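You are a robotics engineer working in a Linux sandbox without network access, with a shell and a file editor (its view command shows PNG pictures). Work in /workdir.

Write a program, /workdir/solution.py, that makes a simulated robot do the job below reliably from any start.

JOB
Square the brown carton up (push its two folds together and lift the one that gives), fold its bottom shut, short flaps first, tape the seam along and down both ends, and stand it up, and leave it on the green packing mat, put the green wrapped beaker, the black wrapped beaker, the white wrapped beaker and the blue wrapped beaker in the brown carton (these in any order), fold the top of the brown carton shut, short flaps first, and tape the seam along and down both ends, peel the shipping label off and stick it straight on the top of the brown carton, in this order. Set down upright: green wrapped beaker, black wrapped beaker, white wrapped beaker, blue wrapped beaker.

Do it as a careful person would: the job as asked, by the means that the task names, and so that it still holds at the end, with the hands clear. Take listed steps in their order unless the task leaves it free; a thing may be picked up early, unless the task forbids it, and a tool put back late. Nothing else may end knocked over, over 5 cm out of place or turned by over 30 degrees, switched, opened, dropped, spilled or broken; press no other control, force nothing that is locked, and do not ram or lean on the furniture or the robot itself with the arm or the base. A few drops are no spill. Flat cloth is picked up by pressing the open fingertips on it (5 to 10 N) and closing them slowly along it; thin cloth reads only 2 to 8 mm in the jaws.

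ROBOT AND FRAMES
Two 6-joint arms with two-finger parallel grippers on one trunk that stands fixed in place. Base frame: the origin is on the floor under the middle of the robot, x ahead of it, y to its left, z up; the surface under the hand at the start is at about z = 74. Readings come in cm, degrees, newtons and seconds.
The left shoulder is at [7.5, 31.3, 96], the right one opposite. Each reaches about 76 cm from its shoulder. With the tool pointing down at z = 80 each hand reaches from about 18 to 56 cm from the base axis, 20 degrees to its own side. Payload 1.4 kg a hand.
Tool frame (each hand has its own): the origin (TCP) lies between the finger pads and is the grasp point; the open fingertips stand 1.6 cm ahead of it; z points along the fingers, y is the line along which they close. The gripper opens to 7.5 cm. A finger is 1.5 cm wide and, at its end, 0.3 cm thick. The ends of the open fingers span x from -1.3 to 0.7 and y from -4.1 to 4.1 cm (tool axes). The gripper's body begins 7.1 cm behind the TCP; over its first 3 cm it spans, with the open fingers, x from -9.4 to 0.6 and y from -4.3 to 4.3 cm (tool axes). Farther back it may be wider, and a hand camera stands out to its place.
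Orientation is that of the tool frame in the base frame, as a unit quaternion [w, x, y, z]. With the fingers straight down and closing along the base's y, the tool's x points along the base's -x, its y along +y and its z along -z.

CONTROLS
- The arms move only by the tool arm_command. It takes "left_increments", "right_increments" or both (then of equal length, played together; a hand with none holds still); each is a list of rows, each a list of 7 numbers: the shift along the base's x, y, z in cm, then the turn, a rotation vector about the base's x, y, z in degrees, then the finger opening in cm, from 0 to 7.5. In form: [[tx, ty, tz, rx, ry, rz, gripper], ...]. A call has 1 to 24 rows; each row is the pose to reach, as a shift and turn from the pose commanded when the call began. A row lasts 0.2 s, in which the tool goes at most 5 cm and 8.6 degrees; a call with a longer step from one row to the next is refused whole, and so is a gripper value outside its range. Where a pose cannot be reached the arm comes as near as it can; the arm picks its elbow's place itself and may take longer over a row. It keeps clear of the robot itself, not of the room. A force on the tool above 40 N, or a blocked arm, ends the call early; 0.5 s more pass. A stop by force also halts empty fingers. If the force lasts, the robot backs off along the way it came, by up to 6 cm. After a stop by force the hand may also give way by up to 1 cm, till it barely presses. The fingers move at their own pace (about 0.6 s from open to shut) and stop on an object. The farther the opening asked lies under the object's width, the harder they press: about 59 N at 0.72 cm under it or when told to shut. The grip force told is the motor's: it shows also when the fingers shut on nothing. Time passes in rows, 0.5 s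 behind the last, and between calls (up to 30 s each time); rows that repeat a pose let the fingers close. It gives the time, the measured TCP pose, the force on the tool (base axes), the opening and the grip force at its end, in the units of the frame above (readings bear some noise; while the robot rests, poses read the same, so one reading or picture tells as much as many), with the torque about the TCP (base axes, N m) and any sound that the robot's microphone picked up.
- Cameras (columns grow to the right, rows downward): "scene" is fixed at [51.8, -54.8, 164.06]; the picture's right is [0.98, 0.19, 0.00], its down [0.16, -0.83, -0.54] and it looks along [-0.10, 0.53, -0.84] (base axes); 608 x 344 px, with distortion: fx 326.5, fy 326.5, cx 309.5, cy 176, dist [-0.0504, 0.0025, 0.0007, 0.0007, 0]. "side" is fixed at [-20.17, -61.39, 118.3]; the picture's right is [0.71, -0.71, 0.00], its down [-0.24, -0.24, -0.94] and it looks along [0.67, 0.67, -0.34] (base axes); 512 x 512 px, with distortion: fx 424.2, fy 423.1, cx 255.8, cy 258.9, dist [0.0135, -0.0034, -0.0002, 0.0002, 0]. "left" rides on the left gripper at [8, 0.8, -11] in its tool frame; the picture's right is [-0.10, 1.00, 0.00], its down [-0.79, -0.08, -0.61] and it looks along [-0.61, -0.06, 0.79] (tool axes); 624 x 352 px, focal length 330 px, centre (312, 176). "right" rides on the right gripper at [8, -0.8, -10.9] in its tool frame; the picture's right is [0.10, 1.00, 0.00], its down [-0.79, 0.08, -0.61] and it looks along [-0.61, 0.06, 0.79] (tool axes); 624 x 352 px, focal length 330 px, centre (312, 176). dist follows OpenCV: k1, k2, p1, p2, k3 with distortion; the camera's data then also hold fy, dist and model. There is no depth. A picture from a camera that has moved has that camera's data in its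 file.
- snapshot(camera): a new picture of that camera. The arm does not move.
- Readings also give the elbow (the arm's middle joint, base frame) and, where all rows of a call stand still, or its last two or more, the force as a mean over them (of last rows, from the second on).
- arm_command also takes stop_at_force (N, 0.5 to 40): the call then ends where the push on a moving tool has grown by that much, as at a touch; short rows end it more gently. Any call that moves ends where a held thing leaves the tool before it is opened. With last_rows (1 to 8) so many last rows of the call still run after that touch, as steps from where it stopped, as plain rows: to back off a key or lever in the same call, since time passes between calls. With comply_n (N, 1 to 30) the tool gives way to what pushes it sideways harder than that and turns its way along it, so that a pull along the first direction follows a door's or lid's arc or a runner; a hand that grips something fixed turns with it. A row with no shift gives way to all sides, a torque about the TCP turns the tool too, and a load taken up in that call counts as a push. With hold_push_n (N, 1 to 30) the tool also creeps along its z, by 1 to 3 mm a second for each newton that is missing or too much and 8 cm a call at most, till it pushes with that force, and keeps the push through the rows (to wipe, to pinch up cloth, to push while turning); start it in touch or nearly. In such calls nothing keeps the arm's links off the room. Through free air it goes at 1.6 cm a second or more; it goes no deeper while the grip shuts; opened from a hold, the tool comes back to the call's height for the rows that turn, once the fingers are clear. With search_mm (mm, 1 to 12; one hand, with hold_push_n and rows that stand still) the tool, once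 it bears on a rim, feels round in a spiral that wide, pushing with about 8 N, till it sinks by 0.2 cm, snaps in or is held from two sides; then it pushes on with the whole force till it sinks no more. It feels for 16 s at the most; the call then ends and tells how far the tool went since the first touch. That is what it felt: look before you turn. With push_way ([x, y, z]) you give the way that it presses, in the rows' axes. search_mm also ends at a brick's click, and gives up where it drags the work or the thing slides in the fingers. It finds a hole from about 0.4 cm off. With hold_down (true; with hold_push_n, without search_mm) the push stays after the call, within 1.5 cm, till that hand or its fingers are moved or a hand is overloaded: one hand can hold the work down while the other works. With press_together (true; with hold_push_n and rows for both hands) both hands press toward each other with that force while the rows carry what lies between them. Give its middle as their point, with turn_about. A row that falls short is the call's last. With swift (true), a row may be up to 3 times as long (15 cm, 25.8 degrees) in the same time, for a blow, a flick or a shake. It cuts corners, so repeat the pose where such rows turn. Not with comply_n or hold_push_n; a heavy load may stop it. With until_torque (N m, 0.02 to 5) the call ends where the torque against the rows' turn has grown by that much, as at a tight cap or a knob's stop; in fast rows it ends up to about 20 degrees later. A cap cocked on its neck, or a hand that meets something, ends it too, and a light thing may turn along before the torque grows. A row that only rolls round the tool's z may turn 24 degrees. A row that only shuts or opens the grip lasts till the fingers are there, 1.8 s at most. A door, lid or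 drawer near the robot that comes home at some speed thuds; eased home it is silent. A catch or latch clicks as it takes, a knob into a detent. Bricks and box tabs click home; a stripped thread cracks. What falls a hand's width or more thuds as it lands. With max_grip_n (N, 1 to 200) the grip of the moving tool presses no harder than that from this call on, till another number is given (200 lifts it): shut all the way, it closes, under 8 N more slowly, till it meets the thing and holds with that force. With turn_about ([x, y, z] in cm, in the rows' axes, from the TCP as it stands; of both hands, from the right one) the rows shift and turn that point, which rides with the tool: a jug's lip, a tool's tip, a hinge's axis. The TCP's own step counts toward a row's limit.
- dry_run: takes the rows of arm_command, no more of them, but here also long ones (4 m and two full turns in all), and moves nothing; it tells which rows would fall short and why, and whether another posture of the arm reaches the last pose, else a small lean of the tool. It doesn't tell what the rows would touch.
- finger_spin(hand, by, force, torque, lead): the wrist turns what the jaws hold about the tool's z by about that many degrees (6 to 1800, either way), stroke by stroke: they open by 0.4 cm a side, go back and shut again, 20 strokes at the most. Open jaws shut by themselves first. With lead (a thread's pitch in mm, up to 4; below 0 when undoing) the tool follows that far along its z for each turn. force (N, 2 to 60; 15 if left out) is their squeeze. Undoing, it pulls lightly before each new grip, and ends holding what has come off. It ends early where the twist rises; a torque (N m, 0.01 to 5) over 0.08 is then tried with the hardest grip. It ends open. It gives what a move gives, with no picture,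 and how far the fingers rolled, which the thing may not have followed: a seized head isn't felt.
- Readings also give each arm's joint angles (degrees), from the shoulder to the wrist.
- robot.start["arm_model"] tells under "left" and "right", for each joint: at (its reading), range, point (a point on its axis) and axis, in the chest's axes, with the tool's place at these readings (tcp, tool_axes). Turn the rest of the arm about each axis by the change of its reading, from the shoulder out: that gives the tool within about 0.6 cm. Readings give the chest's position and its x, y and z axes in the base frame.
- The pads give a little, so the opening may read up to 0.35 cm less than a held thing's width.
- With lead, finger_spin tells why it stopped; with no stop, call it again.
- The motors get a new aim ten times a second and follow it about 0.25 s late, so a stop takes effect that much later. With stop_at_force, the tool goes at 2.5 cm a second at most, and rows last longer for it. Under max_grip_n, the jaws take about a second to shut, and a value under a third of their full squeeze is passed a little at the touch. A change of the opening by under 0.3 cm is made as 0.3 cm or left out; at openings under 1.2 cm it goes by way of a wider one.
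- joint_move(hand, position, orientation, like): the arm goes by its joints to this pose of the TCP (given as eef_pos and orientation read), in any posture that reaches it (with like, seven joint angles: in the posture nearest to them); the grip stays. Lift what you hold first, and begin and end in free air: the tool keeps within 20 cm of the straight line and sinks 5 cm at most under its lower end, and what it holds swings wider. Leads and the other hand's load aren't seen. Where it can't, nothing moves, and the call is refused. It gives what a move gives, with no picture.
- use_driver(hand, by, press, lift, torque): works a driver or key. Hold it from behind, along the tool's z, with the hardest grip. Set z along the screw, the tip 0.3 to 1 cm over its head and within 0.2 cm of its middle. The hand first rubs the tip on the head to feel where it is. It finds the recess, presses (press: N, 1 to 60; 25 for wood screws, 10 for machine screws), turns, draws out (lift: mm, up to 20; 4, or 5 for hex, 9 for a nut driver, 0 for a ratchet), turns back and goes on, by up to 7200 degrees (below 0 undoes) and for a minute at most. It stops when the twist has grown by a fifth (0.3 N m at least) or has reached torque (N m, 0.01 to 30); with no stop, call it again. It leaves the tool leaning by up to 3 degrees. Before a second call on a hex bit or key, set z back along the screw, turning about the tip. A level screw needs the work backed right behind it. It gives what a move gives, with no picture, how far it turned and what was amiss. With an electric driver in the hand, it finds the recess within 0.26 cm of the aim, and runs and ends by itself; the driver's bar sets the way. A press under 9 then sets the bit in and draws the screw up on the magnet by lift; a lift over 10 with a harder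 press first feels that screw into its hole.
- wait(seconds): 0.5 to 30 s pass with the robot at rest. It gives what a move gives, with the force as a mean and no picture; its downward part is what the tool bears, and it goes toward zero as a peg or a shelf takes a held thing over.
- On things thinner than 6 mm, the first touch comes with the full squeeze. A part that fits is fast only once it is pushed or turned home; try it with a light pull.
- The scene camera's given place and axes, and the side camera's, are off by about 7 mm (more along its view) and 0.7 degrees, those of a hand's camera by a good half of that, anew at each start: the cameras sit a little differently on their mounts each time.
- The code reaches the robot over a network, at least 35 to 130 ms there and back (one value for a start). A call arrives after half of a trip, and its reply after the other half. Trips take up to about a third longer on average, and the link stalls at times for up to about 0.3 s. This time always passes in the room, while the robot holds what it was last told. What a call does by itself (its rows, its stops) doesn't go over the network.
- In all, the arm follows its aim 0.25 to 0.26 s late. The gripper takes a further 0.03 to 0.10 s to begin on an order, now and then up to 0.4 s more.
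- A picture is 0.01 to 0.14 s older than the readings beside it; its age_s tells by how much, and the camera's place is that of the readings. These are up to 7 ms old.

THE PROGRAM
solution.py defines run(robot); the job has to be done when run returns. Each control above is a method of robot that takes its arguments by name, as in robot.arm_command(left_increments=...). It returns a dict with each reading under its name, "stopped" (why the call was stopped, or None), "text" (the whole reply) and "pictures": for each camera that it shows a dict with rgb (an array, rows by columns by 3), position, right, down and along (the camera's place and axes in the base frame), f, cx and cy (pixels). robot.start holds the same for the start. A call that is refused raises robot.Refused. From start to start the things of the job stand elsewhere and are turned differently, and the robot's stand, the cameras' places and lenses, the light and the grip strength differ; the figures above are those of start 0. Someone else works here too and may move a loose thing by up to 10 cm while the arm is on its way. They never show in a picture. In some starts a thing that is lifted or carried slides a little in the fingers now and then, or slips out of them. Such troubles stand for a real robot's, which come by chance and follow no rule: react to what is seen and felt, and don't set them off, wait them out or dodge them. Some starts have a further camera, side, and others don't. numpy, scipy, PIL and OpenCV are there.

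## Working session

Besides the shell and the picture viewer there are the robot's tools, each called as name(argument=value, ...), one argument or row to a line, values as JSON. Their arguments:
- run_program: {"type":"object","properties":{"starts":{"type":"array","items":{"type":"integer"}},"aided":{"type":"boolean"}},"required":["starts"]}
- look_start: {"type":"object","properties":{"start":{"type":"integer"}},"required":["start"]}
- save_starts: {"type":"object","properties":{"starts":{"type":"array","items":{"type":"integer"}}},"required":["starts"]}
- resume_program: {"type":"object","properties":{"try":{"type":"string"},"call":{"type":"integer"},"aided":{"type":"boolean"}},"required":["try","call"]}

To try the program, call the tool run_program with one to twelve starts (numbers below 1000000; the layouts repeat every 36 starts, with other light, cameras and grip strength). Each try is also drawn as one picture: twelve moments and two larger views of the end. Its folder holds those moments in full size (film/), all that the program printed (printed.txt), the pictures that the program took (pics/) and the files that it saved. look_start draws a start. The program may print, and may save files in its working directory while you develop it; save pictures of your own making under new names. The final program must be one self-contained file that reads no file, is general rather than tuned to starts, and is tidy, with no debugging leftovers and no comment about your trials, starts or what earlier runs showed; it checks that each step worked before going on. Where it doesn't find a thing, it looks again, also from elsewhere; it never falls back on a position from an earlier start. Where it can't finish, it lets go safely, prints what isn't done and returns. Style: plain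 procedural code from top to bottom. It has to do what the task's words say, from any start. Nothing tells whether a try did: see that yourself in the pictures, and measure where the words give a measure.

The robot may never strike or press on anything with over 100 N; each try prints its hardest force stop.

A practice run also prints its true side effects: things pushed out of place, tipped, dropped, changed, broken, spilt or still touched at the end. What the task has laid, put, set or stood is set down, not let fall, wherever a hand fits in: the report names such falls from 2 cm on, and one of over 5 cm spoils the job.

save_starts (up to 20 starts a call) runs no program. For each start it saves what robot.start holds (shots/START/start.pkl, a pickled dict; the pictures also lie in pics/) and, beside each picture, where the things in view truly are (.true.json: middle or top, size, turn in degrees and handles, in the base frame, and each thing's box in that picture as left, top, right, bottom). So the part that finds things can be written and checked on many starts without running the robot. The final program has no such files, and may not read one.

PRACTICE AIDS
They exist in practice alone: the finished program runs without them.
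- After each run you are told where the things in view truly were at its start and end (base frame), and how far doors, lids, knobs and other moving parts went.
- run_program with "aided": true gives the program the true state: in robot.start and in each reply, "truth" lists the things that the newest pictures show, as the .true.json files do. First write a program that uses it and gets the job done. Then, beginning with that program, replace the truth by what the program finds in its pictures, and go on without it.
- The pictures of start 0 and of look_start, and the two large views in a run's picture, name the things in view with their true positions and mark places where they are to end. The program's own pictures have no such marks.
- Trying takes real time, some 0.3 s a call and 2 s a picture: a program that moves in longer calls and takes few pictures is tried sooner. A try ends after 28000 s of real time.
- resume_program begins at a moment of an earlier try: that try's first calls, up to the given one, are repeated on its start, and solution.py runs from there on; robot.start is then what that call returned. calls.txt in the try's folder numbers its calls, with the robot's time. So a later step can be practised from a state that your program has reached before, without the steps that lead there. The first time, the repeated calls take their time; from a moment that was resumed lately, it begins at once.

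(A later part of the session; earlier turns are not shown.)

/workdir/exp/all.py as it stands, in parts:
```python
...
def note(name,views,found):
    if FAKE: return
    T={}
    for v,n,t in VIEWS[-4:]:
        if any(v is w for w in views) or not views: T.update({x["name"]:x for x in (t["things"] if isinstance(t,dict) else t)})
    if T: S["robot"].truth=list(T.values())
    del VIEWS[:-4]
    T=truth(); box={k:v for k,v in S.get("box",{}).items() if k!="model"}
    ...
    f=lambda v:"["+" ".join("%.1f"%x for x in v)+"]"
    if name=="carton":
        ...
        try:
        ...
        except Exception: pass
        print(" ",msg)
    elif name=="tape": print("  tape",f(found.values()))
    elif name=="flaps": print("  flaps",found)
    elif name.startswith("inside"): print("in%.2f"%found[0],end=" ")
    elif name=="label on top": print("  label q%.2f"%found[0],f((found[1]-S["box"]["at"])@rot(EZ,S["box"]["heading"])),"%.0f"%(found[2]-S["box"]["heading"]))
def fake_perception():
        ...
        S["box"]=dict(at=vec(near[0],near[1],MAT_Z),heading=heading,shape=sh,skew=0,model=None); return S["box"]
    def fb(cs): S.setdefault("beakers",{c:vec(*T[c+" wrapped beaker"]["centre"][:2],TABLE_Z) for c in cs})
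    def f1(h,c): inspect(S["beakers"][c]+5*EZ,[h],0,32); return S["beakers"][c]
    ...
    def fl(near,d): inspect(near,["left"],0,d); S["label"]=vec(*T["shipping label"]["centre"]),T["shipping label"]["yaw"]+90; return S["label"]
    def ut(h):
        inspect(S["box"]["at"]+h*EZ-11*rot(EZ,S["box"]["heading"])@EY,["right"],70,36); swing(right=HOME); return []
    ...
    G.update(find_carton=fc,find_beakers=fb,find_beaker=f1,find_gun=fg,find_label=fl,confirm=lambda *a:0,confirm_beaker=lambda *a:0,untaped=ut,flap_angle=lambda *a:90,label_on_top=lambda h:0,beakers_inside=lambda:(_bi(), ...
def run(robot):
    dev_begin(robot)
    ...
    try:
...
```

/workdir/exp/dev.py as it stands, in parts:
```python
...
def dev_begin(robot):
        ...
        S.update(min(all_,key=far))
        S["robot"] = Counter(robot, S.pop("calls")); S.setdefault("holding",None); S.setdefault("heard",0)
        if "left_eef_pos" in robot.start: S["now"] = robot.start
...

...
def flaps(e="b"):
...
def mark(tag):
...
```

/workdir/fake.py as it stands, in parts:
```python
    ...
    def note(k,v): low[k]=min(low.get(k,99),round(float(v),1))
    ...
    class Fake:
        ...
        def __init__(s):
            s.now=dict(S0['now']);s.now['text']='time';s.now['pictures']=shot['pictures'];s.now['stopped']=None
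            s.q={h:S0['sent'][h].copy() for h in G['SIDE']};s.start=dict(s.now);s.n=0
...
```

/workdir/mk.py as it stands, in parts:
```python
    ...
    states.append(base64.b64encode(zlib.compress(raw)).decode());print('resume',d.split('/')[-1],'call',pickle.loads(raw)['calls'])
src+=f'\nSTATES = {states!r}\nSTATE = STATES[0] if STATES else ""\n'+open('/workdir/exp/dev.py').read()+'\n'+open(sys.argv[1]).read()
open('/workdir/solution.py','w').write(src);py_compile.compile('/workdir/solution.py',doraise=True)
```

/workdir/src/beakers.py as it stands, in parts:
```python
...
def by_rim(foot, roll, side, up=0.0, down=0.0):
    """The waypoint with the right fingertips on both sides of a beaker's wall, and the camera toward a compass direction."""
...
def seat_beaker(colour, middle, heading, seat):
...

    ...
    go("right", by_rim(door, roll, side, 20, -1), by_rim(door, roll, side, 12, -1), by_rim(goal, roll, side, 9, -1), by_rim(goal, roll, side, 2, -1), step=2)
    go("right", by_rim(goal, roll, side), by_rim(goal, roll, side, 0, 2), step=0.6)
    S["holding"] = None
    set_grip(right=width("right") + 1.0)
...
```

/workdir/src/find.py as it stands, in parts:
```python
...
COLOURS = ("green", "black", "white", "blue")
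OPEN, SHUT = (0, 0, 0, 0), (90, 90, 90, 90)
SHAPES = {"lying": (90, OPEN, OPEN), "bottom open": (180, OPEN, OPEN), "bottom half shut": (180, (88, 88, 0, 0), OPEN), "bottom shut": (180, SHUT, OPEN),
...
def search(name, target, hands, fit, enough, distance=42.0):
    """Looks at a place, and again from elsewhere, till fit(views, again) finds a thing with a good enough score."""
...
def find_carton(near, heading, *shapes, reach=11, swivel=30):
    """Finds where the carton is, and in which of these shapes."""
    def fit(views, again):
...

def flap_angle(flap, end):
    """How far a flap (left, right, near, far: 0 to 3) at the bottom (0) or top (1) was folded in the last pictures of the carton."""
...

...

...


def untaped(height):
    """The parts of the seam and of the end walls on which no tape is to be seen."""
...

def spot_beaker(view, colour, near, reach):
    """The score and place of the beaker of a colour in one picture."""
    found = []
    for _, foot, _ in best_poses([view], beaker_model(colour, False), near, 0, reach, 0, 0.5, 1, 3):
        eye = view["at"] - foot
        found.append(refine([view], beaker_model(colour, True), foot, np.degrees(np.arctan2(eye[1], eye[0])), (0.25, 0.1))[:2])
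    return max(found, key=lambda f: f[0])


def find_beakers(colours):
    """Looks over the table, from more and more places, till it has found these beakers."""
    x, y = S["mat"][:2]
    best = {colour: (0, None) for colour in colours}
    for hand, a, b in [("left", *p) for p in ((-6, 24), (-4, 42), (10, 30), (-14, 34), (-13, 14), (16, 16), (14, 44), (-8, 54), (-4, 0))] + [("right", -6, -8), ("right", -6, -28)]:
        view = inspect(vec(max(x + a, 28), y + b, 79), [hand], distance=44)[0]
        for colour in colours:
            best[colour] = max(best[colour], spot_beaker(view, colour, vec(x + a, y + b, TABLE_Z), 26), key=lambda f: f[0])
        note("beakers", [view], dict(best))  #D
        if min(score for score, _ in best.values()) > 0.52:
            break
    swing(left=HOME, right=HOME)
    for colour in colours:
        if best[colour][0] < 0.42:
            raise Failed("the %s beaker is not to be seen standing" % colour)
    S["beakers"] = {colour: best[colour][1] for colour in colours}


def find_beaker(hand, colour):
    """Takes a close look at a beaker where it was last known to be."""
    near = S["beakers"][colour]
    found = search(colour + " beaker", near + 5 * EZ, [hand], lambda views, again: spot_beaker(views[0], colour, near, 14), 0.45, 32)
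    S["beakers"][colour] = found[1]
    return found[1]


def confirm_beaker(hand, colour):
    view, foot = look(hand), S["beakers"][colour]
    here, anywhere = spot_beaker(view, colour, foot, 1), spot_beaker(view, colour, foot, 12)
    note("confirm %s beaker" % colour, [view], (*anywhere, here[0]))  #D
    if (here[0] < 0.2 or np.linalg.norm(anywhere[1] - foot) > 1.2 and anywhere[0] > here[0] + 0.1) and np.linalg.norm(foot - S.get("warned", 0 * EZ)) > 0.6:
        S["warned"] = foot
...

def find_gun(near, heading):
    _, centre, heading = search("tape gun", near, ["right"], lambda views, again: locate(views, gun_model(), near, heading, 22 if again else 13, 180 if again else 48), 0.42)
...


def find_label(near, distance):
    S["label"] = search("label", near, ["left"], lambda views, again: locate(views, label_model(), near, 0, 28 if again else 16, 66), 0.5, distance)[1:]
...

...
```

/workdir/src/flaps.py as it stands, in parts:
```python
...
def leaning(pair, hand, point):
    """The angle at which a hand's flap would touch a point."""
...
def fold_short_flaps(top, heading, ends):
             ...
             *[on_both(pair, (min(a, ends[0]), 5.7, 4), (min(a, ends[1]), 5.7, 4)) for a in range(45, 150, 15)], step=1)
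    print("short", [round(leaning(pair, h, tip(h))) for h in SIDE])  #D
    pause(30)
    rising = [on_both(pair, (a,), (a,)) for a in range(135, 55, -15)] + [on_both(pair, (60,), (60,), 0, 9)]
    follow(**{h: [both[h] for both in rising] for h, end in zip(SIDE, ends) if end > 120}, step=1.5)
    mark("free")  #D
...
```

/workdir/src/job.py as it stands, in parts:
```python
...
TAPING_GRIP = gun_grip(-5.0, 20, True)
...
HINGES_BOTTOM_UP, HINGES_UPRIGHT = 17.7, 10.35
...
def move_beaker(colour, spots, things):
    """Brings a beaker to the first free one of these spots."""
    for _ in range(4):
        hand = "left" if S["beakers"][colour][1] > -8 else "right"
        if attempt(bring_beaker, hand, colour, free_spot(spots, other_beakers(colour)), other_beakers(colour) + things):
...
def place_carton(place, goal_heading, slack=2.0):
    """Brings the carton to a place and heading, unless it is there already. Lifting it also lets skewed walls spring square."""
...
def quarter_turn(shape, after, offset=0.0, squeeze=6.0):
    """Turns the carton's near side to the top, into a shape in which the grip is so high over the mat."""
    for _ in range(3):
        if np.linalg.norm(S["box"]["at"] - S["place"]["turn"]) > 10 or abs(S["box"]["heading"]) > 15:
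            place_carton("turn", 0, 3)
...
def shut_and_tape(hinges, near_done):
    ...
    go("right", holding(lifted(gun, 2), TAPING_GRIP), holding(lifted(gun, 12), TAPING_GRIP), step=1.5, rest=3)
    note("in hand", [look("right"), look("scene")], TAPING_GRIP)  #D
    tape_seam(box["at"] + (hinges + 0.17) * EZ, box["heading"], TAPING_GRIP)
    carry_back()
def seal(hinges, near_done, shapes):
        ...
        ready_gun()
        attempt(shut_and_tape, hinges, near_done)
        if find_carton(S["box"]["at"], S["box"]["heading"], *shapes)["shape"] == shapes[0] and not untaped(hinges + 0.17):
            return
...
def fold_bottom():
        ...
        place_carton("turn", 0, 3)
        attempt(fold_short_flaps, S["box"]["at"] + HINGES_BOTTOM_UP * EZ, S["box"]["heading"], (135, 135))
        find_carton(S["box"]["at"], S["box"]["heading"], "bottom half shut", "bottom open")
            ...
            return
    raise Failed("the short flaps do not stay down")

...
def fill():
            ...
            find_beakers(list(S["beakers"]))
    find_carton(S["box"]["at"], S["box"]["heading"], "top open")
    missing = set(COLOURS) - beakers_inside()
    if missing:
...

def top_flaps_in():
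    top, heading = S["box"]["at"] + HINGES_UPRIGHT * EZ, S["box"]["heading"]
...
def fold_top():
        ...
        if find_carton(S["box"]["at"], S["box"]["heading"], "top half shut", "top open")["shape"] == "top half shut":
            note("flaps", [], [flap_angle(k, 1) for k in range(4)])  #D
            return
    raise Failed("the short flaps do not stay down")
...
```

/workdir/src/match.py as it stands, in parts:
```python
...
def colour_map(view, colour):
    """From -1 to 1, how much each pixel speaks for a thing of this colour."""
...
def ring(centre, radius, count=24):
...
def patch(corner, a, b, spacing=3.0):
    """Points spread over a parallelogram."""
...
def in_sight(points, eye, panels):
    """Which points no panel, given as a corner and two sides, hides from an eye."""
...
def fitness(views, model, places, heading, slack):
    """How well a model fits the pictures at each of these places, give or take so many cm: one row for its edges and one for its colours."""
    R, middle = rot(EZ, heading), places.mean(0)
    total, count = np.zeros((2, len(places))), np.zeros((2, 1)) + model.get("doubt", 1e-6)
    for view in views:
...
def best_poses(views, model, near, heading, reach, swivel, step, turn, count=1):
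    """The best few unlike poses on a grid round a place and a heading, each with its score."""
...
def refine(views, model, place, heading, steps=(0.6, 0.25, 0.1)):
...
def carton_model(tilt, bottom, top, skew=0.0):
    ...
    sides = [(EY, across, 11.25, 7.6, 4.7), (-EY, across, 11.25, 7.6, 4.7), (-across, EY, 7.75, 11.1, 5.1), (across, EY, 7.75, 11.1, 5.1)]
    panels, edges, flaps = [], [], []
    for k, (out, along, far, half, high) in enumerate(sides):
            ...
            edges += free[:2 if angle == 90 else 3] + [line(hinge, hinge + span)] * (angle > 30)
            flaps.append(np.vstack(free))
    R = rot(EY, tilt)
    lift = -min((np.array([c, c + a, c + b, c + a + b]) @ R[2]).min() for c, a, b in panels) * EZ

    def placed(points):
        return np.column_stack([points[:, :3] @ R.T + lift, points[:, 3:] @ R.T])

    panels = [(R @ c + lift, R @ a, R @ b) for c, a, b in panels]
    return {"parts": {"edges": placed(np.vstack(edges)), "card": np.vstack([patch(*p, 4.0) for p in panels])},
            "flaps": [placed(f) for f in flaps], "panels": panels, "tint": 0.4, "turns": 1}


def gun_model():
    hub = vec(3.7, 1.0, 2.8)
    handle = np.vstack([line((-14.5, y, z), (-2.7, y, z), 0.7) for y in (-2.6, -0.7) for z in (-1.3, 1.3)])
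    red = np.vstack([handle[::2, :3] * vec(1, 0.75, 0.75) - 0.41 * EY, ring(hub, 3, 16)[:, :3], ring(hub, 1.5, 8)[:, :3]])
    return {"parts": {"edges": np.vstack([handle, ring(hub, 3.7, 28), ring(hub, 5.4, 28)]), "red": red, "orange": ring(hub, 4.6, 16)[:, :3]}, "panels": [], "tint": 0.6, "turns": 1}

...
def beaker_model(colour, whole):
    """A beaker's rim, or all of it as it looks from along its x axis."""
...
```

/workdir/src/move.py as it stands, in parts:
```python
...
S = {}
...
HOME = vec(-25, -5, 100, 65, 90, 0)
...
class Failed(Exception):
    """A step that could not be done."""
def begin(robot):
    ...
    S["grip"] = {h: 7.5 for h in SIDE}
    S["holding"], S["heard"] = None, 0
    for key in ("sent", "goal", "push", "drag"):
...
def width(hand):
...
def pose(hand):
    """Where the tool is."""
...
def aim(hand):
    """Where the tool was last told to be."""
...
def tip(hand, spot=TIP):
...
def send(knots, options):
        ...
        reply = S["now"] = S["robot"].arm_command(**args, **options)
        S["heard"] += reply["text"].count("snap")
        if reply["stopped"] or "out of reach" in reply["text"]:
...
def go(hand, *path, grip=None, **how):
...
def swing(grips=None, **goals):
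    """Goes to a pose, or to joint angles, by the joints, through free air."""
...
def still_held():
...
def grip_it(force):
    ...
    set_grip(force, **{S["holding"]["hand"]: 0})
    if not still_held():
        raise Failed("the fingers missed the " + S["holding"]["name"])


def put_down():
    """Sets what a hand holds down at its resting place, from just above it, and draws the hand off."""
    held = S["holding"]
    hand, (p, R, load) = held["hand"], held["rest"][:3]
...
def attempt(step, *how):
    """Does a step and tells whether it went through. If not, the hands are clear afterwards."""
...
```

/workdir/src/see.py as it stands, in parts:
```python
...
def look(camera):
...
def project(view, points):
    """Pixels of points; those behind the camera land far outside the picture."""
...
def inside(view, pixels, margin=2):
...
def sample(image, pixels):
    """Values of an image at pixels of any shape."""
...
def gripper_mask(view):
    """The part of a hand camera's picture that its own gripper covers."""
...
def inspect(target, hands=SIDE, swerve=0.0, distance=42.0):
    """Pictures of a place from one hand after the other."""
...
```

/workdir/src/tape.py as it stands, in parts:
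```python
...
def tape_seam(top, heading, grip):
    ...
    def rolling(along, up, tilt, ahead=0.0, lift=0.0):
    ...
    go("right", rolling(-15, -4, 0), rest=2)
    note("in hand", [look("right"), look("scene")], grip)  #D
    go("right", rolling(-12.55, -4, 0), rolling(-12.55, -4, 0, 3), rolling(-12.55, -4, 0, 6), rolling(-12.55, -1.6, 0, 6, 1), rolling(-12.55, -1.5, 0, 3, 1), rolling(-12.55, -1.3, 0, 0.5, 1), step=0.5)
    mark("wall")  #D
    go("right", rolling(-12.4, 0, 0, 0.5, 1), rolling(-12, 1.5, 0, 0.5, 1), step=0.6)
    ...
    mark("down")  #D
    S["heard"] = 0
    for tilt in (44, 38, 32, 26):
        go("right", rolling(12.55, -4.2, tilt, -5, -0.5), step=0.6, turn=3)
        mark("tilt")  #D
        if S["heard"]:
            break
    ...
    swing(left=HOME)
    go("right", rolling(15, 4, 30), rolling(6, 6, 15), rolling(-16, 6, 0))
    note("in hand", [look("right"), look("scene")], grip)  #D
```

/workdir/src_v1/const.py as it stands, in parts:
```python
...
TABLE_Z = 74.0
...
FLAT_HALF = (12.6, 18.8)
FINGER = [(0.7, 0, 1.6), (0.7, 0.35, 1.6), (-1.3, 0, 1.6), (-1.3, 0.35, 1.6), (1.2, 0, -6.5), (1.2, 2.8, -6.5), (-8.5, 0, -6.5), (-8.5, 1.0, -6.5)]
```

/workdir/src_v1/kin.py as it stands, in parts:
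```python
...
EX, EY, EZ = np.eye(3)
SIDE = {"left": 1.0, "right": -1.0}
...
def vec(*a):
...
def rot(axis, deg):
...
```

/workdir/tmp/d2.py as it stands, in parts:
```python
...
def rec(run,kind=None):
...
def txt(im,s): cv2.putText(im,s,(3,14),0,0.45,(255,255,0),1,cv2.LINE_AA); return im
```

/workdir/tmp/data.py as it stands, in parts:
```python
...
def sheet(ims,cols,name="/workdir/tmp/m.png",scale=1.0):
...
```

View /workdir/tmp/m.png

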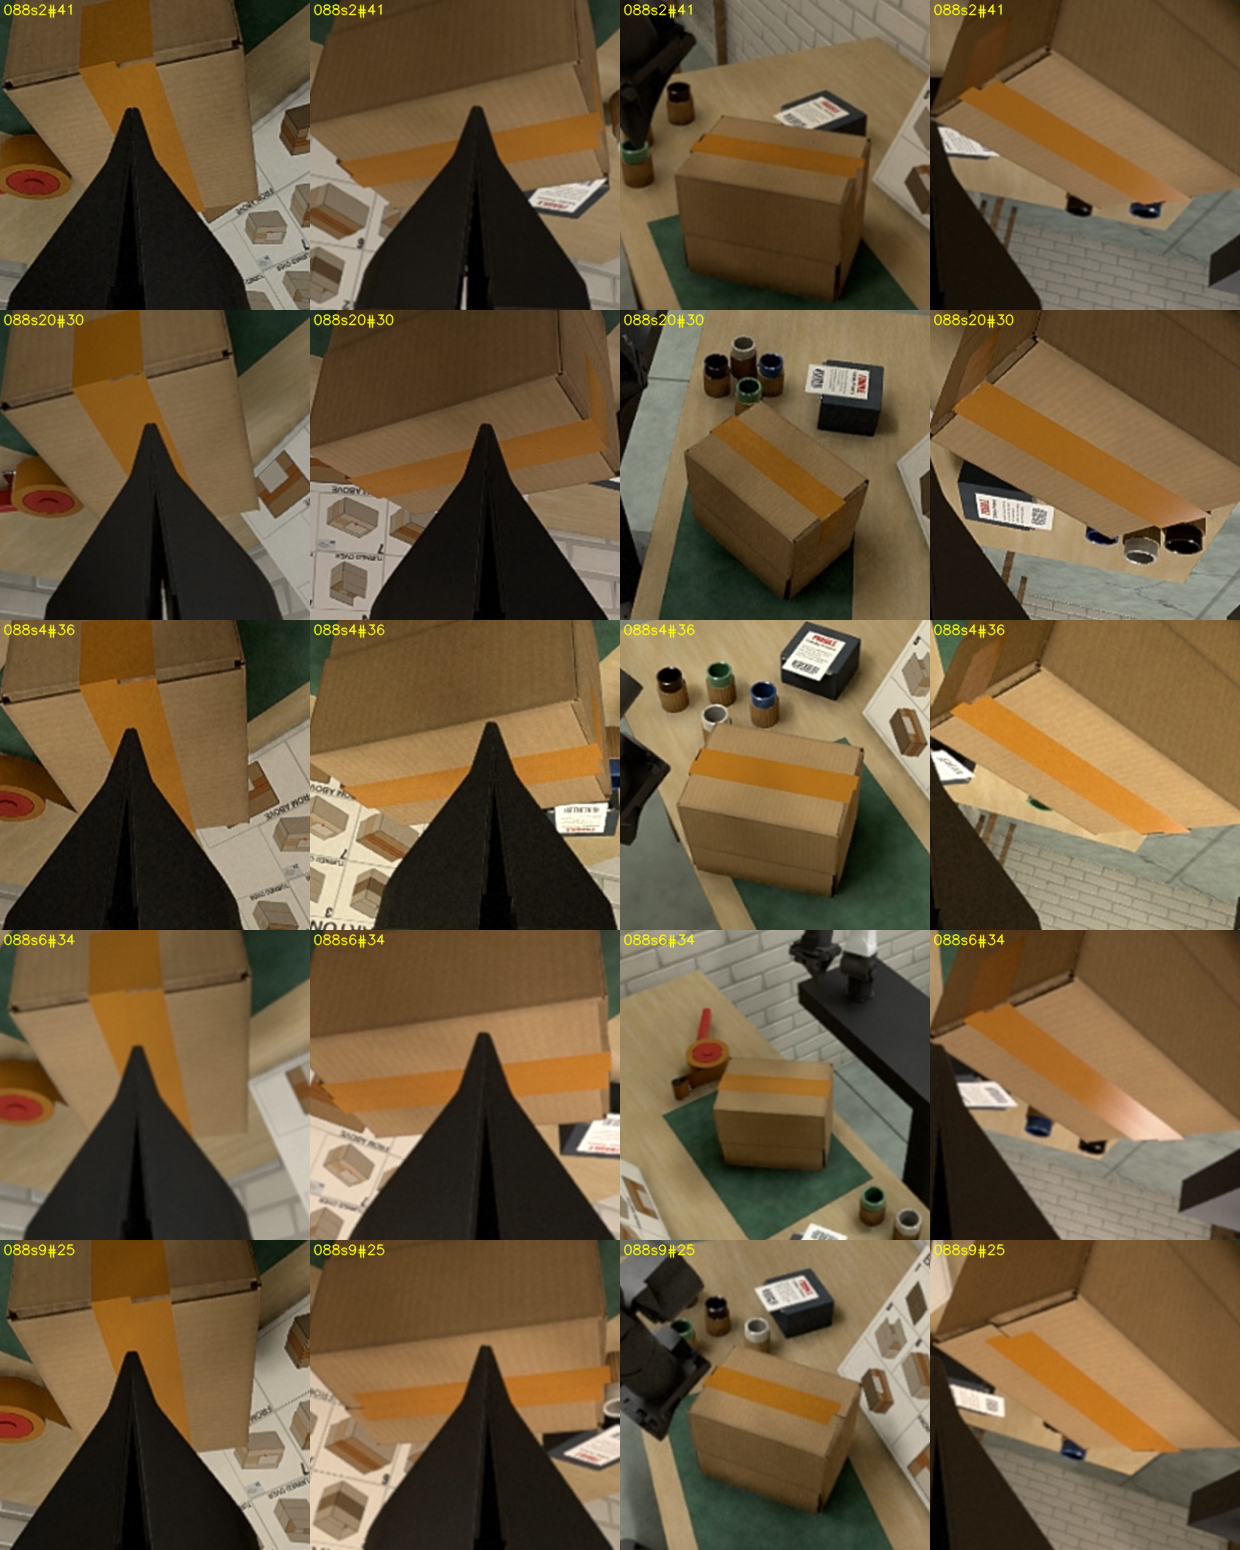

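```bash
cd /workdir && python3 - <<'E'
s=open('src/find.py').read()
def cut(a,b,new):
    global s
    s=s[:s.index(a)]+new+s[s.index(b):]
cut('def flap_angle(','def spot_beaker(','''def tape_shows(height):
    """Whether the last pictures of the carton show tape all along the seam and on the left end wall: it is redder than the card beside it."""
    box = S["box"]
    R, top = rot(EZ, box["heading"]), height * EZ

    def redness(view, points):
        pixels = project(view, box["at"] + points @ R.T)
        seen = inside(view, pixels) & (sample(gripper_mask(view), pixels) == 0)
        seen &= in_sight(points, (view["at"] - box["at"]) @ R, [(top + vec(-7.8, -11, 0.1), 15.6 * EX, 22 * EY)])
        colour = sample(view["soft"], pixels[seen]) + 3
        return np.median(colour[:, 0] / colour[:, 1]) if seen.mean() > 0.3 else np.nan

    parts = [patch(top + vec(-1, y, 0), 2 * EX, 6 * EY, 0.7) for y in (-10.5, -3, 4.5)] + [patch(top + vec(-1, 11.4, -2.8), 2 * EX, 2 * EZ, 0.5)]
    ratios = np.array([[redness(view, p) / redness(view, np.vstack([p - 5 * EX, p + 5 * EX])) for view in S["views"]] for p in parts])
    note("tape", S["views"], np.nan_to_num(ratios).max(1))  #D
    return (ratios > 1.08).any(1).all()


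''')
cut('def spot_beaker(','def find_gun(','''def spot_beaker(view, colour, near, reach):
    """The score and place of the beaker of a colour in one picture. Both its outline and its colour have to fit."""
    model, found = beaker_model(colour, True), []
    for _, foot, _ in best_poses([view], beaker_model(colour, False), near, 0, reach, 0, 0.5, 1, 4):
        facing = np.degrees(np.arctan2(*(view["at"] - foot)[1::-1]))
        foot = refine([view], model, foot, facing, (0.25, 0.1))[1]
        found.append(((vec(2, 1) * fitness([view], model, foot[None], facing, 0.05)[:, 0]).min(), foot))
    return max(found, key=lambda f: f[0])


def find_beakers(colours):
    """Looks over the table, from more and more places, till it has found these beakers."""
    best = {colour: (0, None) for colour in colours}
    for hand, x, y in SWEEP:
        view = inspect(vec(x, y, 79), [hand], distance=44)[0]
        for colour in colours:
            best[colour] = max(best[colour], spot_beaker(view, colour, vec(x, y, TABLE_Z), 26), key=lambda f: f[0])
        note("beakers", [view], dict(best))  #D
        if min(score for score, _ in best.values()) > 0.45:
            break
    swing(left=HOME, right=HOME)
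    for colour in colours:
        if best[colour][0] < 0.3:
            raise Failed("the %s beaker is not to be seen standing" % colour)
    S["beakers"] = {colour: best[colour][1] for colour in colours}


def find_beaker(hand, colour):
    """Takes a close look at a beaker where it was last known to be."""
    near = S["beakers"][colour]
    found = search(colour + " beaker", near + 5 * EZ, [hand], lambda views, again: spot_beaker(views[0], colour, near, 14), 0.3, 32)
    S["beakers"][colour] = found[1]
    return found[1]


def confirm_beaker(hand, colour):
    view, foot = look(hand), S["beakers"][colour]
    here, (score, at) = spot_beaker(view, colour, foot, 1)[0], spot_beaker(view, colour, foot, 12)
    note("confirm %s beaker" % colour, [view], (score, at, here))  #D
    if (here < 0.12 or np.linalg.norm(at - foot) > 1.2 and score > max(0.3, here + 0.1)) and np.linalg.norm(foot - S.get("warned", 0 * EZ)) > 0.6:
        S["warned"] = foot
        raise Failed("the %s beaker has been moved" % colour)


''')
s=s.replace('''OPEN, SHUT =''','''SWEEP = [("left", *spot) for spot in ((38, 28), (34, 32), (42, 16), (56, 16), (30, 32), (34, 26), (62, 26), (56, 0), (40, 44), (38, -2))] + [("right", 40, -20), ("right", 40, -40)]
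OPEN, SHUT =''')
open('src/find.py','w').write(s)
s=open('src/match.py').read()
s=s.replace('panels, edges, flaps = [], [], []','panels, edges = [], []').replace('            flaps.append(np.vstack(free))\n','')
s=s.replace('''
    def placed(points):
        return np.column_stack([points[:, :3] @ R.T + lift, points[:, 3:] @ R.T])

    panels = [(R @ c + lift, R @ a, R @ b) for c, a, b in panels]
    return {"parts": {"edges": placed(np.vstack(edges)), "card": np.vstack([patch(*p, 4.0) for p in panels])},
            "flaps": [placed(f) for f in flaps], "panels": panels, "tint": 0.4, "turns": 1}
''','''    edges = np.vstack(edges)
    edges = np.column_stack([edges[:, :3] @ R.T + lift, edges[:, 3:] @ R.T])
    panels = [(R @ c + lift, R @ a, R @ b) for c, a, b in panels]
    return {"parts": {"edges": edges, "card": np.vstack([patch(*p, 4.0) for p in panels])}, "panels": panels, "tint": 0.4, "turns": 1}
''').replace('np.zeros((2, 1)) + model.get("doubt", 1e-6)','np.full((2, 1), 1e-6)')
open('src/match.py','w').write(s)
E
cat > tmp/t6.py <<'E'
exec(open('/workdir/tmp/d2.py').read())
G["note"]=lambda n,v,f: print(f.round(2),end=" ")
for x in rec("088","^tape$"):
    S["box"]=x["box"]; S["views"]=x["views"][:3]; print(x["tag"],tape_shows(17.87))
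G["note"]=lambda n,v,f: 0
prev=None
for x in rec("088","^in hand$"):
    v=x["views"][0]; m=colour_map(v,"red")>0
    m=cv2.morphologyEx(m.astype(np.uint8),cv2.MORPH_OPEN,np.ones((3,3)))>0
    yy,xx=np.nonzero(m)
    print(x["tag"],m.sum(),xx.mean().round(),yy.mean().round(),"" if prev is None else "%.2f"%((m&prev).sum()/(m|prev).sum()),end=" | "); prev=m
print()
for x in rec("088",r"^confirm \w+ beaker$"):
    if "s15" in x["tag"]: continue
    c=x["kind"].split()[1]; b=x["truth"].get(c+" wrapped beaker"); v=x["views"][0]
    if b:
        p=vec(*b["centre"][:2],74)+x["off"]; h=spot_beaker(v,c,p,1); a=spot_beaker(v,c,p,12); print(v["name"][0],c[:3],"%.2f %.2f %.1f"%(h[0],a[0],np.linalg.norm(a[1]-p)),end=" | ")
E
python3 tmp/t6.py
```

```text
[1.25 1.25 1.26 1.26] 088s2#41 True
[1.26 1.24 1.24 1.29] 088s20#30 True
[1.25 1.25 1.25 1.25] 088s4#36 True
[1.22 1.22 1.24 1.24] 088s6#34 True
[1.25 1.25 1.26 1.25] 088s9#25 True
[1.26 1.26 1.27 1.3 ] 088s9#33 True
[1.26 1.26 1.26 1.25] 088s9#41 True
088s2#37 9825 284.0 110.0  | 088s2#38 9704 290.0 105.0 0.82 | 088s2#39 9414 284.0 107.0 0.91 | 088s20#26 11491 291.0 115.0 0.61 | 088s20#27 11506 297.0 117.0 0.85 | 088s20#28 10823 292.0 117.0 0.89 | 088s4#32 10670 301.0 124.0 0.72 | 088s4#33 11363 309.0 125.0 0.79 | 088s4#34 11109 304.0 130.0 0.90 | 088s6#30 11896 314.0 189.0 0.36 | 088s6#31 12969 323.0 191.0 0.73 | 088s6#32 13279 318.0 199.0 0.89 | 088s9#21 10075 311.0 150.0 0.51 | 088s9#22 11111 322.0 156.0 0.72 | 088s9#23 11003 315.0 163.0 0.88 | 088s9#29 11603 303.0 140.0 0.65 | 088s9#30 12850 313.0 145.0 0.77 | 088s9#31 12376 307.0 149.0 0.92 | 088s9#37 11089 305.0 142.0 0.76 | 088s9#38 12484 314.0 151.0 0.75 | 088s9#39 12467 311.0 157.0 0.92 | 
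l whi 0.39 0.39 0.1 | l gre 0.28 0.28 0.3 | l gre 0.32 0.32 0.0 | r gre 0.32 0.32 0.3 | r gre 0.48 0.48 0.5 | l whi 0.30 0.30 0.0 | r whi 0.50 0.50 0.4 | l blu 0.27 0.27 0.1 | r blu 0.33 0.33 0.6 | l bla 0.26 0.26 0.1 | r bla 0.42 0.42 0.5 | l gre 0.18 0.18 0.6 | l whi 0.35 0.35 0.2 | l gre 0.25 0.25 0.5 | l gre 0.27 0.27 0.4 | r gre 0.55 0.55 0.4 | l bla 0.23 0.23 0.8 | r bla 0.50 0.50 0.5 | l blu 0.28 0.28 0.4 | r blu 0.46 0.46 0.5 | r blu 0.46 0.46 0.5 | l whi 0.34 0.34 0.6 | r whi 0.54 0.54 0.5 | l whi 0.24 0.24 0.2 | l gre 0.21 0.21 0.5 | l whi 0.31 0.31 0.2 | r whi 0.36 0.36 0.6 | r whi 0.36 0.36 0.5 | l blu 0.27 0.27 0.2 | r blu 0.23 0.23 0.8 | l bla 0.20 0.20 0.0 | r bla 0.20 0.24 11.4 | l gre 0.25 0.25 0.2 | r gre 0.38 0.38 0.6 | l blu 0.28 0.28 0.3 | l blu 0.29 0.29 0.2 | l gre 0.32 0.32 0.1 | r gre 0.27 0.27 0.3 | l whi 0.38 0.38 0.1 | r whi 0.37 0.37 0.1 | r whi 0.40 0.40 0.4 | l blu 0.21 0.20 0.2 | r blu 0.35 0.35 0.4 | l bla 0.18 0.17 0.4 | r bla 0.26 0.26 0.3 | 
```

```bash
cd /workdir && sed -i 's/foot\[None\], facing, 0.05)/foot[None], facing, 0.1)/' src/find.py && cat > tmp/t6.py <<'E'
exec(open('/workdir/tmp/d2.py').read())
ims=[]
for k,x in enumerate(rec("088","^in hand$")):
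    if k%3!=1 or k>17: continue
    v=x["views"][0]; gp,gR=x["found"]; p,R=v["tool"]; A=R@gR.T; c=p-A@gp
    im=v["rgb"].copy(); mdl=gun_model()
    for q in project(v,c+mdl["parts"]["edges"][:,:3]@A.T): cv2.circle(im,tuple(np.clip(q,-9,999).astype(int)),2,(0,255,255),-1)
    ims.append(txt(im,x["tag"]))
sheet(ims,2)
for x in rec("088",r"^confirm \w+ beaker$"):
    if "s15" in x["tag"]: continue
    c=x["kind"].split()[1]; b=x["truth"].get(c+" wrapped beaker"); v=x["views"][0]
    if b:
        p=vec(*b["centre"][:2],74)+x["off"]; print(v["name"][0]+c[:3],*["%d"%(100*spot_beaker(v,c,p+d,1)[0]) for d in (0*EX,3*EX,-3*EY,-6*EX)],end=" | ")
E
python3 tmp/t6.py
```

```text
lwhi 39 7 1 0 | lgre 36 17 7 1 | lgre 31 14 14 0 | rgre 54 9 4 2 | rgre 51 8 7 4 | lwhi 31 16 8 0 | rwhi 67 3 7 7 | lblu 26 14 0 0 | rblu 54 7 -17 5 | lbla 31 19 2 0 | rbla 62 26 15 -7 | lgre 31 14 14 0 | lwhi 52 4 4 4 | lgre 31 0 7 -14 | lgre 38 2 4 -17 | rgre 56 6 5 5 | lbla 34 19 2 0 | rbla 67 21 17 5 | lblu 36 14 1 0 | rblu 52 7 -2 3 | rblu 46 4 -4 2 | lwhi 46 20 6 0 | rwhi 70 5 2 9 | lwhi 30 19 3 0 | lgre 28 14 14 0 | lwhi 42 20 19 0 | rwhi 53 -7 -17 17 | rwhi 51 -7 -17 19 | lblu 26 11 0 0 | rblu 41 -17 -21 -36 | lbla 19 19 1 0 | rbla 35 4 15 -17 | lgre 26 13 0 0 | rgre 56 10 2 -26 | lblu 41 12 12 0 | lblu 43 4 12 0 | lgre 31 12 13 0 | rgre 45 6 12 -12 | lwhi 48 22 7 0 | rwhi 51 -19 -2 13 | rwhi 54 -29 1 8 | lblu 24 14 0 0 | rblu 53 -21 -9 -7 | lbla 26 19 0 0 | rbla 42 10 4 7 | 
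```

View /workdir/tmp/m.png

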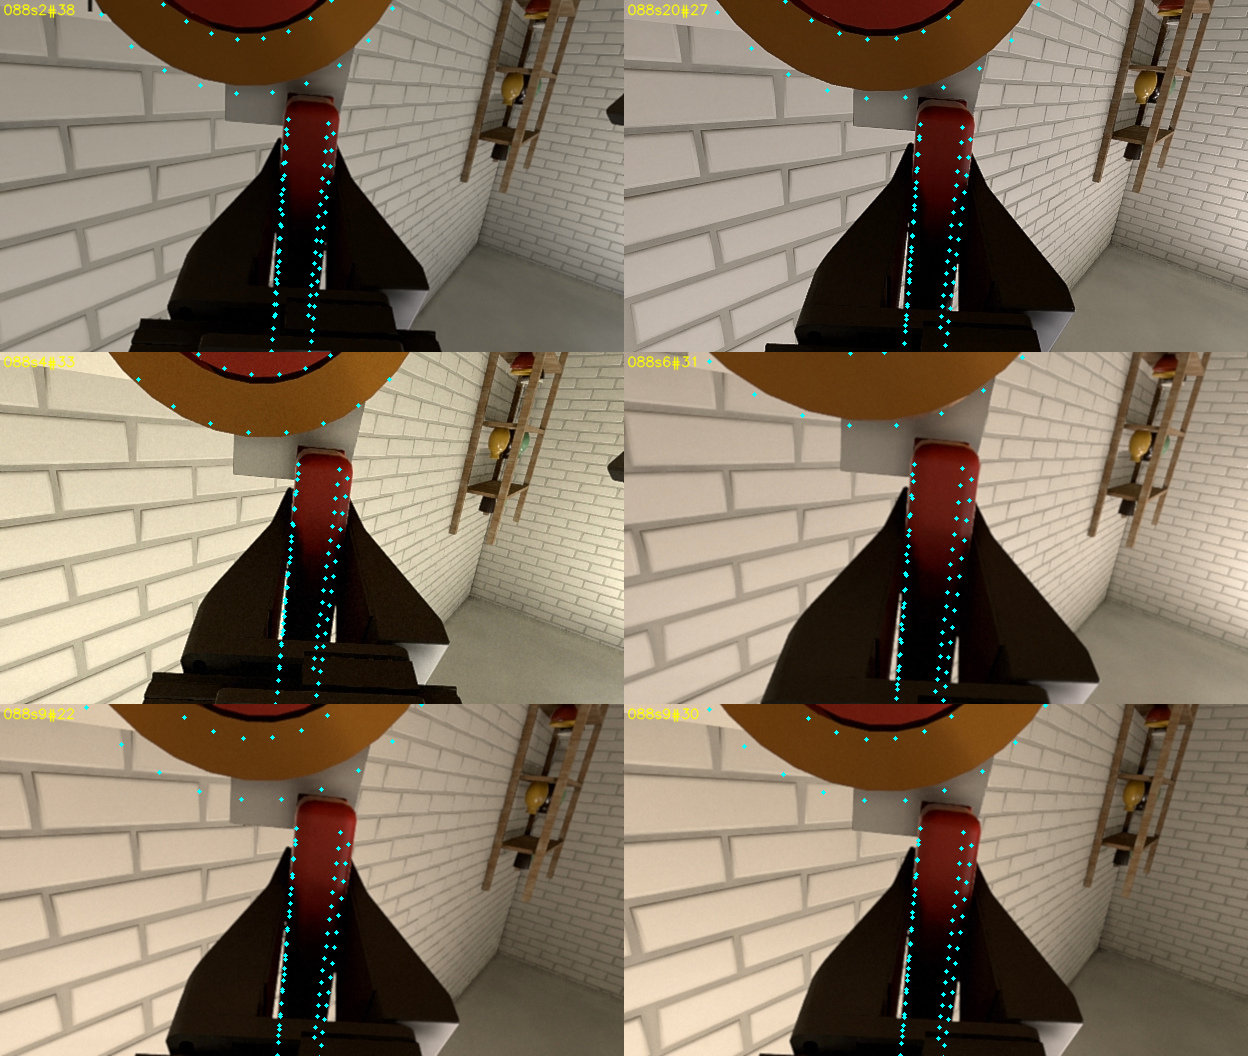

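```bash
cd /workdir && python3 - <<'E'
def edit(f,*pairs):
    s=open(f).read()
    for a,b in pairs:
        assert s.count(a)==1,(f,a,s.count(a))
        s=s.replace(a,b)
    open(f,'w').write(s)
open('tmp/ed.py','w').write('''def edit(f,*pairs):
    f="/workdir/"+f; s=open(f).read()
    for a,b in pairs:
        if isinstance(a,tuple):
            i=s.index(a[0]); j=s.index(a[1],i) if a[1] else len(s); s=s[:i]+b+s[j:]; continue
        assert s.count(a)==1,(f,a,s.count(a))
        s=s.replace(a,b)
    open(f,'w').write(s)
''')
exec(open('tmp/ed.py').read())
edit('src/find.py',('here < 0.12 or np.linalg.norm(at - foot) > 1.2 and score > max(0.3, here + 0.1)','here < 0.1 or np.linalg.norm(at - foot) > 1.2 and score > max(0.22, here + 0.08)'),
('def find_label(','''def gun_slide(grip):
    """How far the gun sits from where it should in the right fingers, along its handle, by the edge of the roll."""
    view = look("right")
    axes = view["tool"][1] @ grip[1].T
    slides = np.arange(-3, 3.1, 0.2)[:, None, None] * EX
    arcs = [np.array([HUB - grip[0] + radius * rot(EZ, a) @ EX for a in range(160, 221, 6)]) for radius in (4.2, 4.6, 5.1, 5.7, 6.2)]
    colours = sample(view["soft"], project(view, view["tool"][0] + (np.vstack(arcs) + slides) @ axes.T)) + 3
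    warmth = (colours[..., 1] / colours[..., 2]).reshape(len(slides), len(arcs), -1).mean(2)
    slide = slides[(warmth @ vec(0.5, 0.5, 1, -1, -1)).argmax(), 0, 0]
    note("in hand", [view], (slide, grip))  #D
    return slide


def find_label('''))
edit('src/match.py',('''    hub = vec(3.7, 1.0, 2.8)
''',''),('ring(hub, 3, 16)[:, :3], ring(hub, 1.5, 8)','ring(HUB, 3, 16)[:, :3], ring(HUB, 1.5, 8)'),('ring(hub, 3.7, 28), ring(hub, 5.4, 28)]), "red": red, "orange": ring(hub,','ring(HUB, 3.7, 28), ring(HUB, 5.4, 28)]), "red": red, "orange": ring(HUB,'))
edit('src/const.py',('FINGER =','HUB = vec(3.7, 1.0, 2.8)\nFINGER ='))
edit('src/move.py',('S["holding"], S["heard"] = None, 0','S["holding"], S["heard"] = None, set()'),
('S["heard"] += reply["text"].count("snap")','S["heard"].update(re.findall(r"\\b(rip|snap)\\b", reply["text"]))'))
edit('src/tape.py',(('''    note("in hand", [look("right"), look("scene")], grip)  #D
    go("right", rolling(-12.55, -4, 0), ''','    mark("wall")'),'''    if abs(gun_slide(grip) - 0.2) > 1.1:
        raise Failed("the tape gun has slid in the fingers")
    S["heard"].clear()
    for force in (6.3, 8, 9.5):
        go("right", *[rolling(-12.55, *how) for how in ((-4, 0), (-4, 0, 3), (-4, 0, force), (-1.6, 0, force, 1), (-1.5, 0, 3, 1), (-1.3, 0, 0.5, 1))], step=0.5)
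        if "rip" in S["heard"]:
            break
        go("right", rolling(-14, -1.5, 0), rolling(-14, -4, 0), step=0.8)
    else:
        raise Failed("the tape does not take on the end wall")
'''),('''    S["heard"] = 0
''','''    S["heard"].clear()
'''),('if S["heard"]:','if "snap" in S["heard"]:'),
('''rolling(-16, 6, 0))
    note("in hand", [look("right"), look("scene")], grip)  #D''','rolling(-16, 6, 0))'))
edit('src/flaps.py',('''    print("short", [round(leaning(pair, h, tip(h))) for h in SIDE])  #D
''','''    print("short", [round(leaning(pair, h, tip(h))) for h in SIDE])  #D
    if any(leaning(pair, h, tip(h)) < end - 18 for h, end in zip(SIDE, ends)):
        raise Failed("a short flap did not go down")
'''))
edit('src/beakers.py',('''    go("right", by_rim(goal, roll, side), by_rim(goal, roll, side, 0, 2), step=0.6)
''','''    if not still_held():
        raise Failed("the %s beaker slipped out" % colour)
    go("right", by_rim(goal, roll, side), by_rim(goal, roll, side, 0, 2), step=0.6)
    print("seat", (pose("right")[0] - aim("right")[0]).round(1), width("right"))  #D
    if (pose("right")[0] - aim("right")[0])[2] > 2.5:
        raise Failed("the %s beaker does not go down to the floor" % colour)
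'''))
edit('src/job.py',('''    note("in hand", [look("right"), look("scene")], TAPING_GRIP)  #D
''',''),('and not untaped(hinges + 0.17)','and tape_shows(hinges + 0.17)'),
('''    for _ in range(3):
        place_carton("work"''','''    for _ in range(4):
        place_carton("work"'''),
('''        attempt(shut_and_tape, hinges, near_done)
        if find_carton(S["box"]["at"], S["box"]["heading"], *shapes)["shape"] == shapes[0] and''','''        attempt(shut_and_tape, hinges, near_done)
        if find_carton(S["box"]["at"], S["box"]["heading"], *shapes)["shape"] == shapes[0] and'''),
(('        attempt(fold_short_flaps, S','    raise Failed("the short'),'''        done = attempt(fold_short_flaps, S["box"]["at"] + HINGES_BOTTOM_UP * EZ, S["box"]["heading"], (135, 135))
        if find_carton(S["box"]["at"], S["box"]["heading"], "bottom half shut", "bottom open")["shape"] == "bottom half shut" and done:
            return
'''),
(('''    find_carton(S["box"]["at"], S["box"]["heading"], "top open")
    missing''','def top_flaps_in'),'''    if S["beakers"]:
        raise Failed("the %s beaker could not be put in" % " and the ".join(S["beakers"]))
    find_carton(S["box"]["at"], S["box"]["heading"], "top open")


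'''),('''            note("flaps", [], [flap_angle(k, 1) for k in range(4)])  #D
''',''))
edit('exp/all.py',(('    elif name=="tape"','    elif name=="label on top"'),'''    elif name=="tape": print("  tape"," ".join("%.2f"%x for x in found))
    elif name=="in hand": print("slide%.1f"%found[0],end=" ")
'''),(('    def ut(h):','def run('),'''    G.update(find_carton=fc,find_beakers=fb,find_beaker=f1,find_gun=fg,find_label=fl,confirm=lambda *a:0,confirm_beaker=lambda *a:0,tape_shows=lambda h:1,label_on_top=lambda h:0,gun_slide=lambda g:0)
'''),('def fb(cs): S.setdefault','def fb(cs): [inspect(vec(x,y,79),[h],distance=44) for h,x,y in SWEEP if "beakers" not in S]; swing(left=HOME,right=HOME); S.setdefault'))
edit('fake.py',("s.now['text']='time'","s.now['text']='time rip'"))
edit('exp/dev.py',('S.setdefault("heard",0)','S["heard"]=set()'))
E
cat > tmp/t6.py <<'E'
exec(open('/workdir/tmp/d2.py').read())
G["note"]=lambda n,v,f: 0
for x in rec("088","^in hand$"):
    G["look"]=lambda c:x["views"][0]; print(x["tag"],"%.1f"%gun_slide(x["found"]),end=" | ")
E
python3 tmp/t6.py; python3 mk.py exp/all.py && AUDIT=1.2 python3 fake.py 1 20 26
```

```text
088s2#37 0.2 | 088s2#38 0.2 | 088s2#39 0.2 | 088s20#26 0.2 | 088s20#27 0.4 | 088s20#28 0.4 | 088s4#32 0.0 | 088s4#33 -0.2 | 088s4#34 0.2 | 088s6#30 0.4 | 088s6#31 0.4 | 088s6#32 0.4 | 088s9#21 0.6 | 088s9#22 0.6 | 088s9#23 0.8 | 088s9#29 0.4 | 088s9#30 0.2 | 088s9#31 0.6 | 088s9#37 0.4 | 088s9#38 0.6 | 088s9#39 0.6 | 1 [42.5 -5. ] 374 calls; leant: {'look_round/fb/inspect l': 10, 'tape_bottom/seal/place_carton/shift_carton r': 14, 'stand_up/place_carton/shift_carton r': 14, 'fill/seat_beaker r': 14, 'tape_top/seal/place_carton/shift_carton r': 10, 'tidy_up/place_carton/shift_carton r': 9}
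    {'beak square_up/push_folds l': 0.9, 'beak square_up/push_folds/over_fold l': 0.1}
20 [ 42.5 -25. ] 377 calls; leant: {'look_round/fb/inspect l': 10, 'tape_bottom/seal/place_carton/shift_carton r': 13, 'stand_up/place_carton/shift_carton r': 13, 'fill/seat_beaker r': 8, 'tape_top/seal/place_carton/shift_carton r': 11, 'tidy_up/place_carton/shift_carton r': 10}
    {'plat tape_top/seal/shut_and_tape/tape_seam r': 0.9}
26 [ 37.5 -15. ] 386 calls; leant: {'look_round/fb/inspect l': 10, 'tape_bottom/seal/place_carton/shift_carton r': 13, 'stand_up/place_carton/shift_carton r': 13, 'fill/seat_beaker r': 12, 'tape_top/seal/place_carton/shift_carton r': 12, 'tidy_up/place_carton/shift_carton r': 10}
    {'plat tape_top/seal/shut_and_tape/tape_seam r': -0.2}
```

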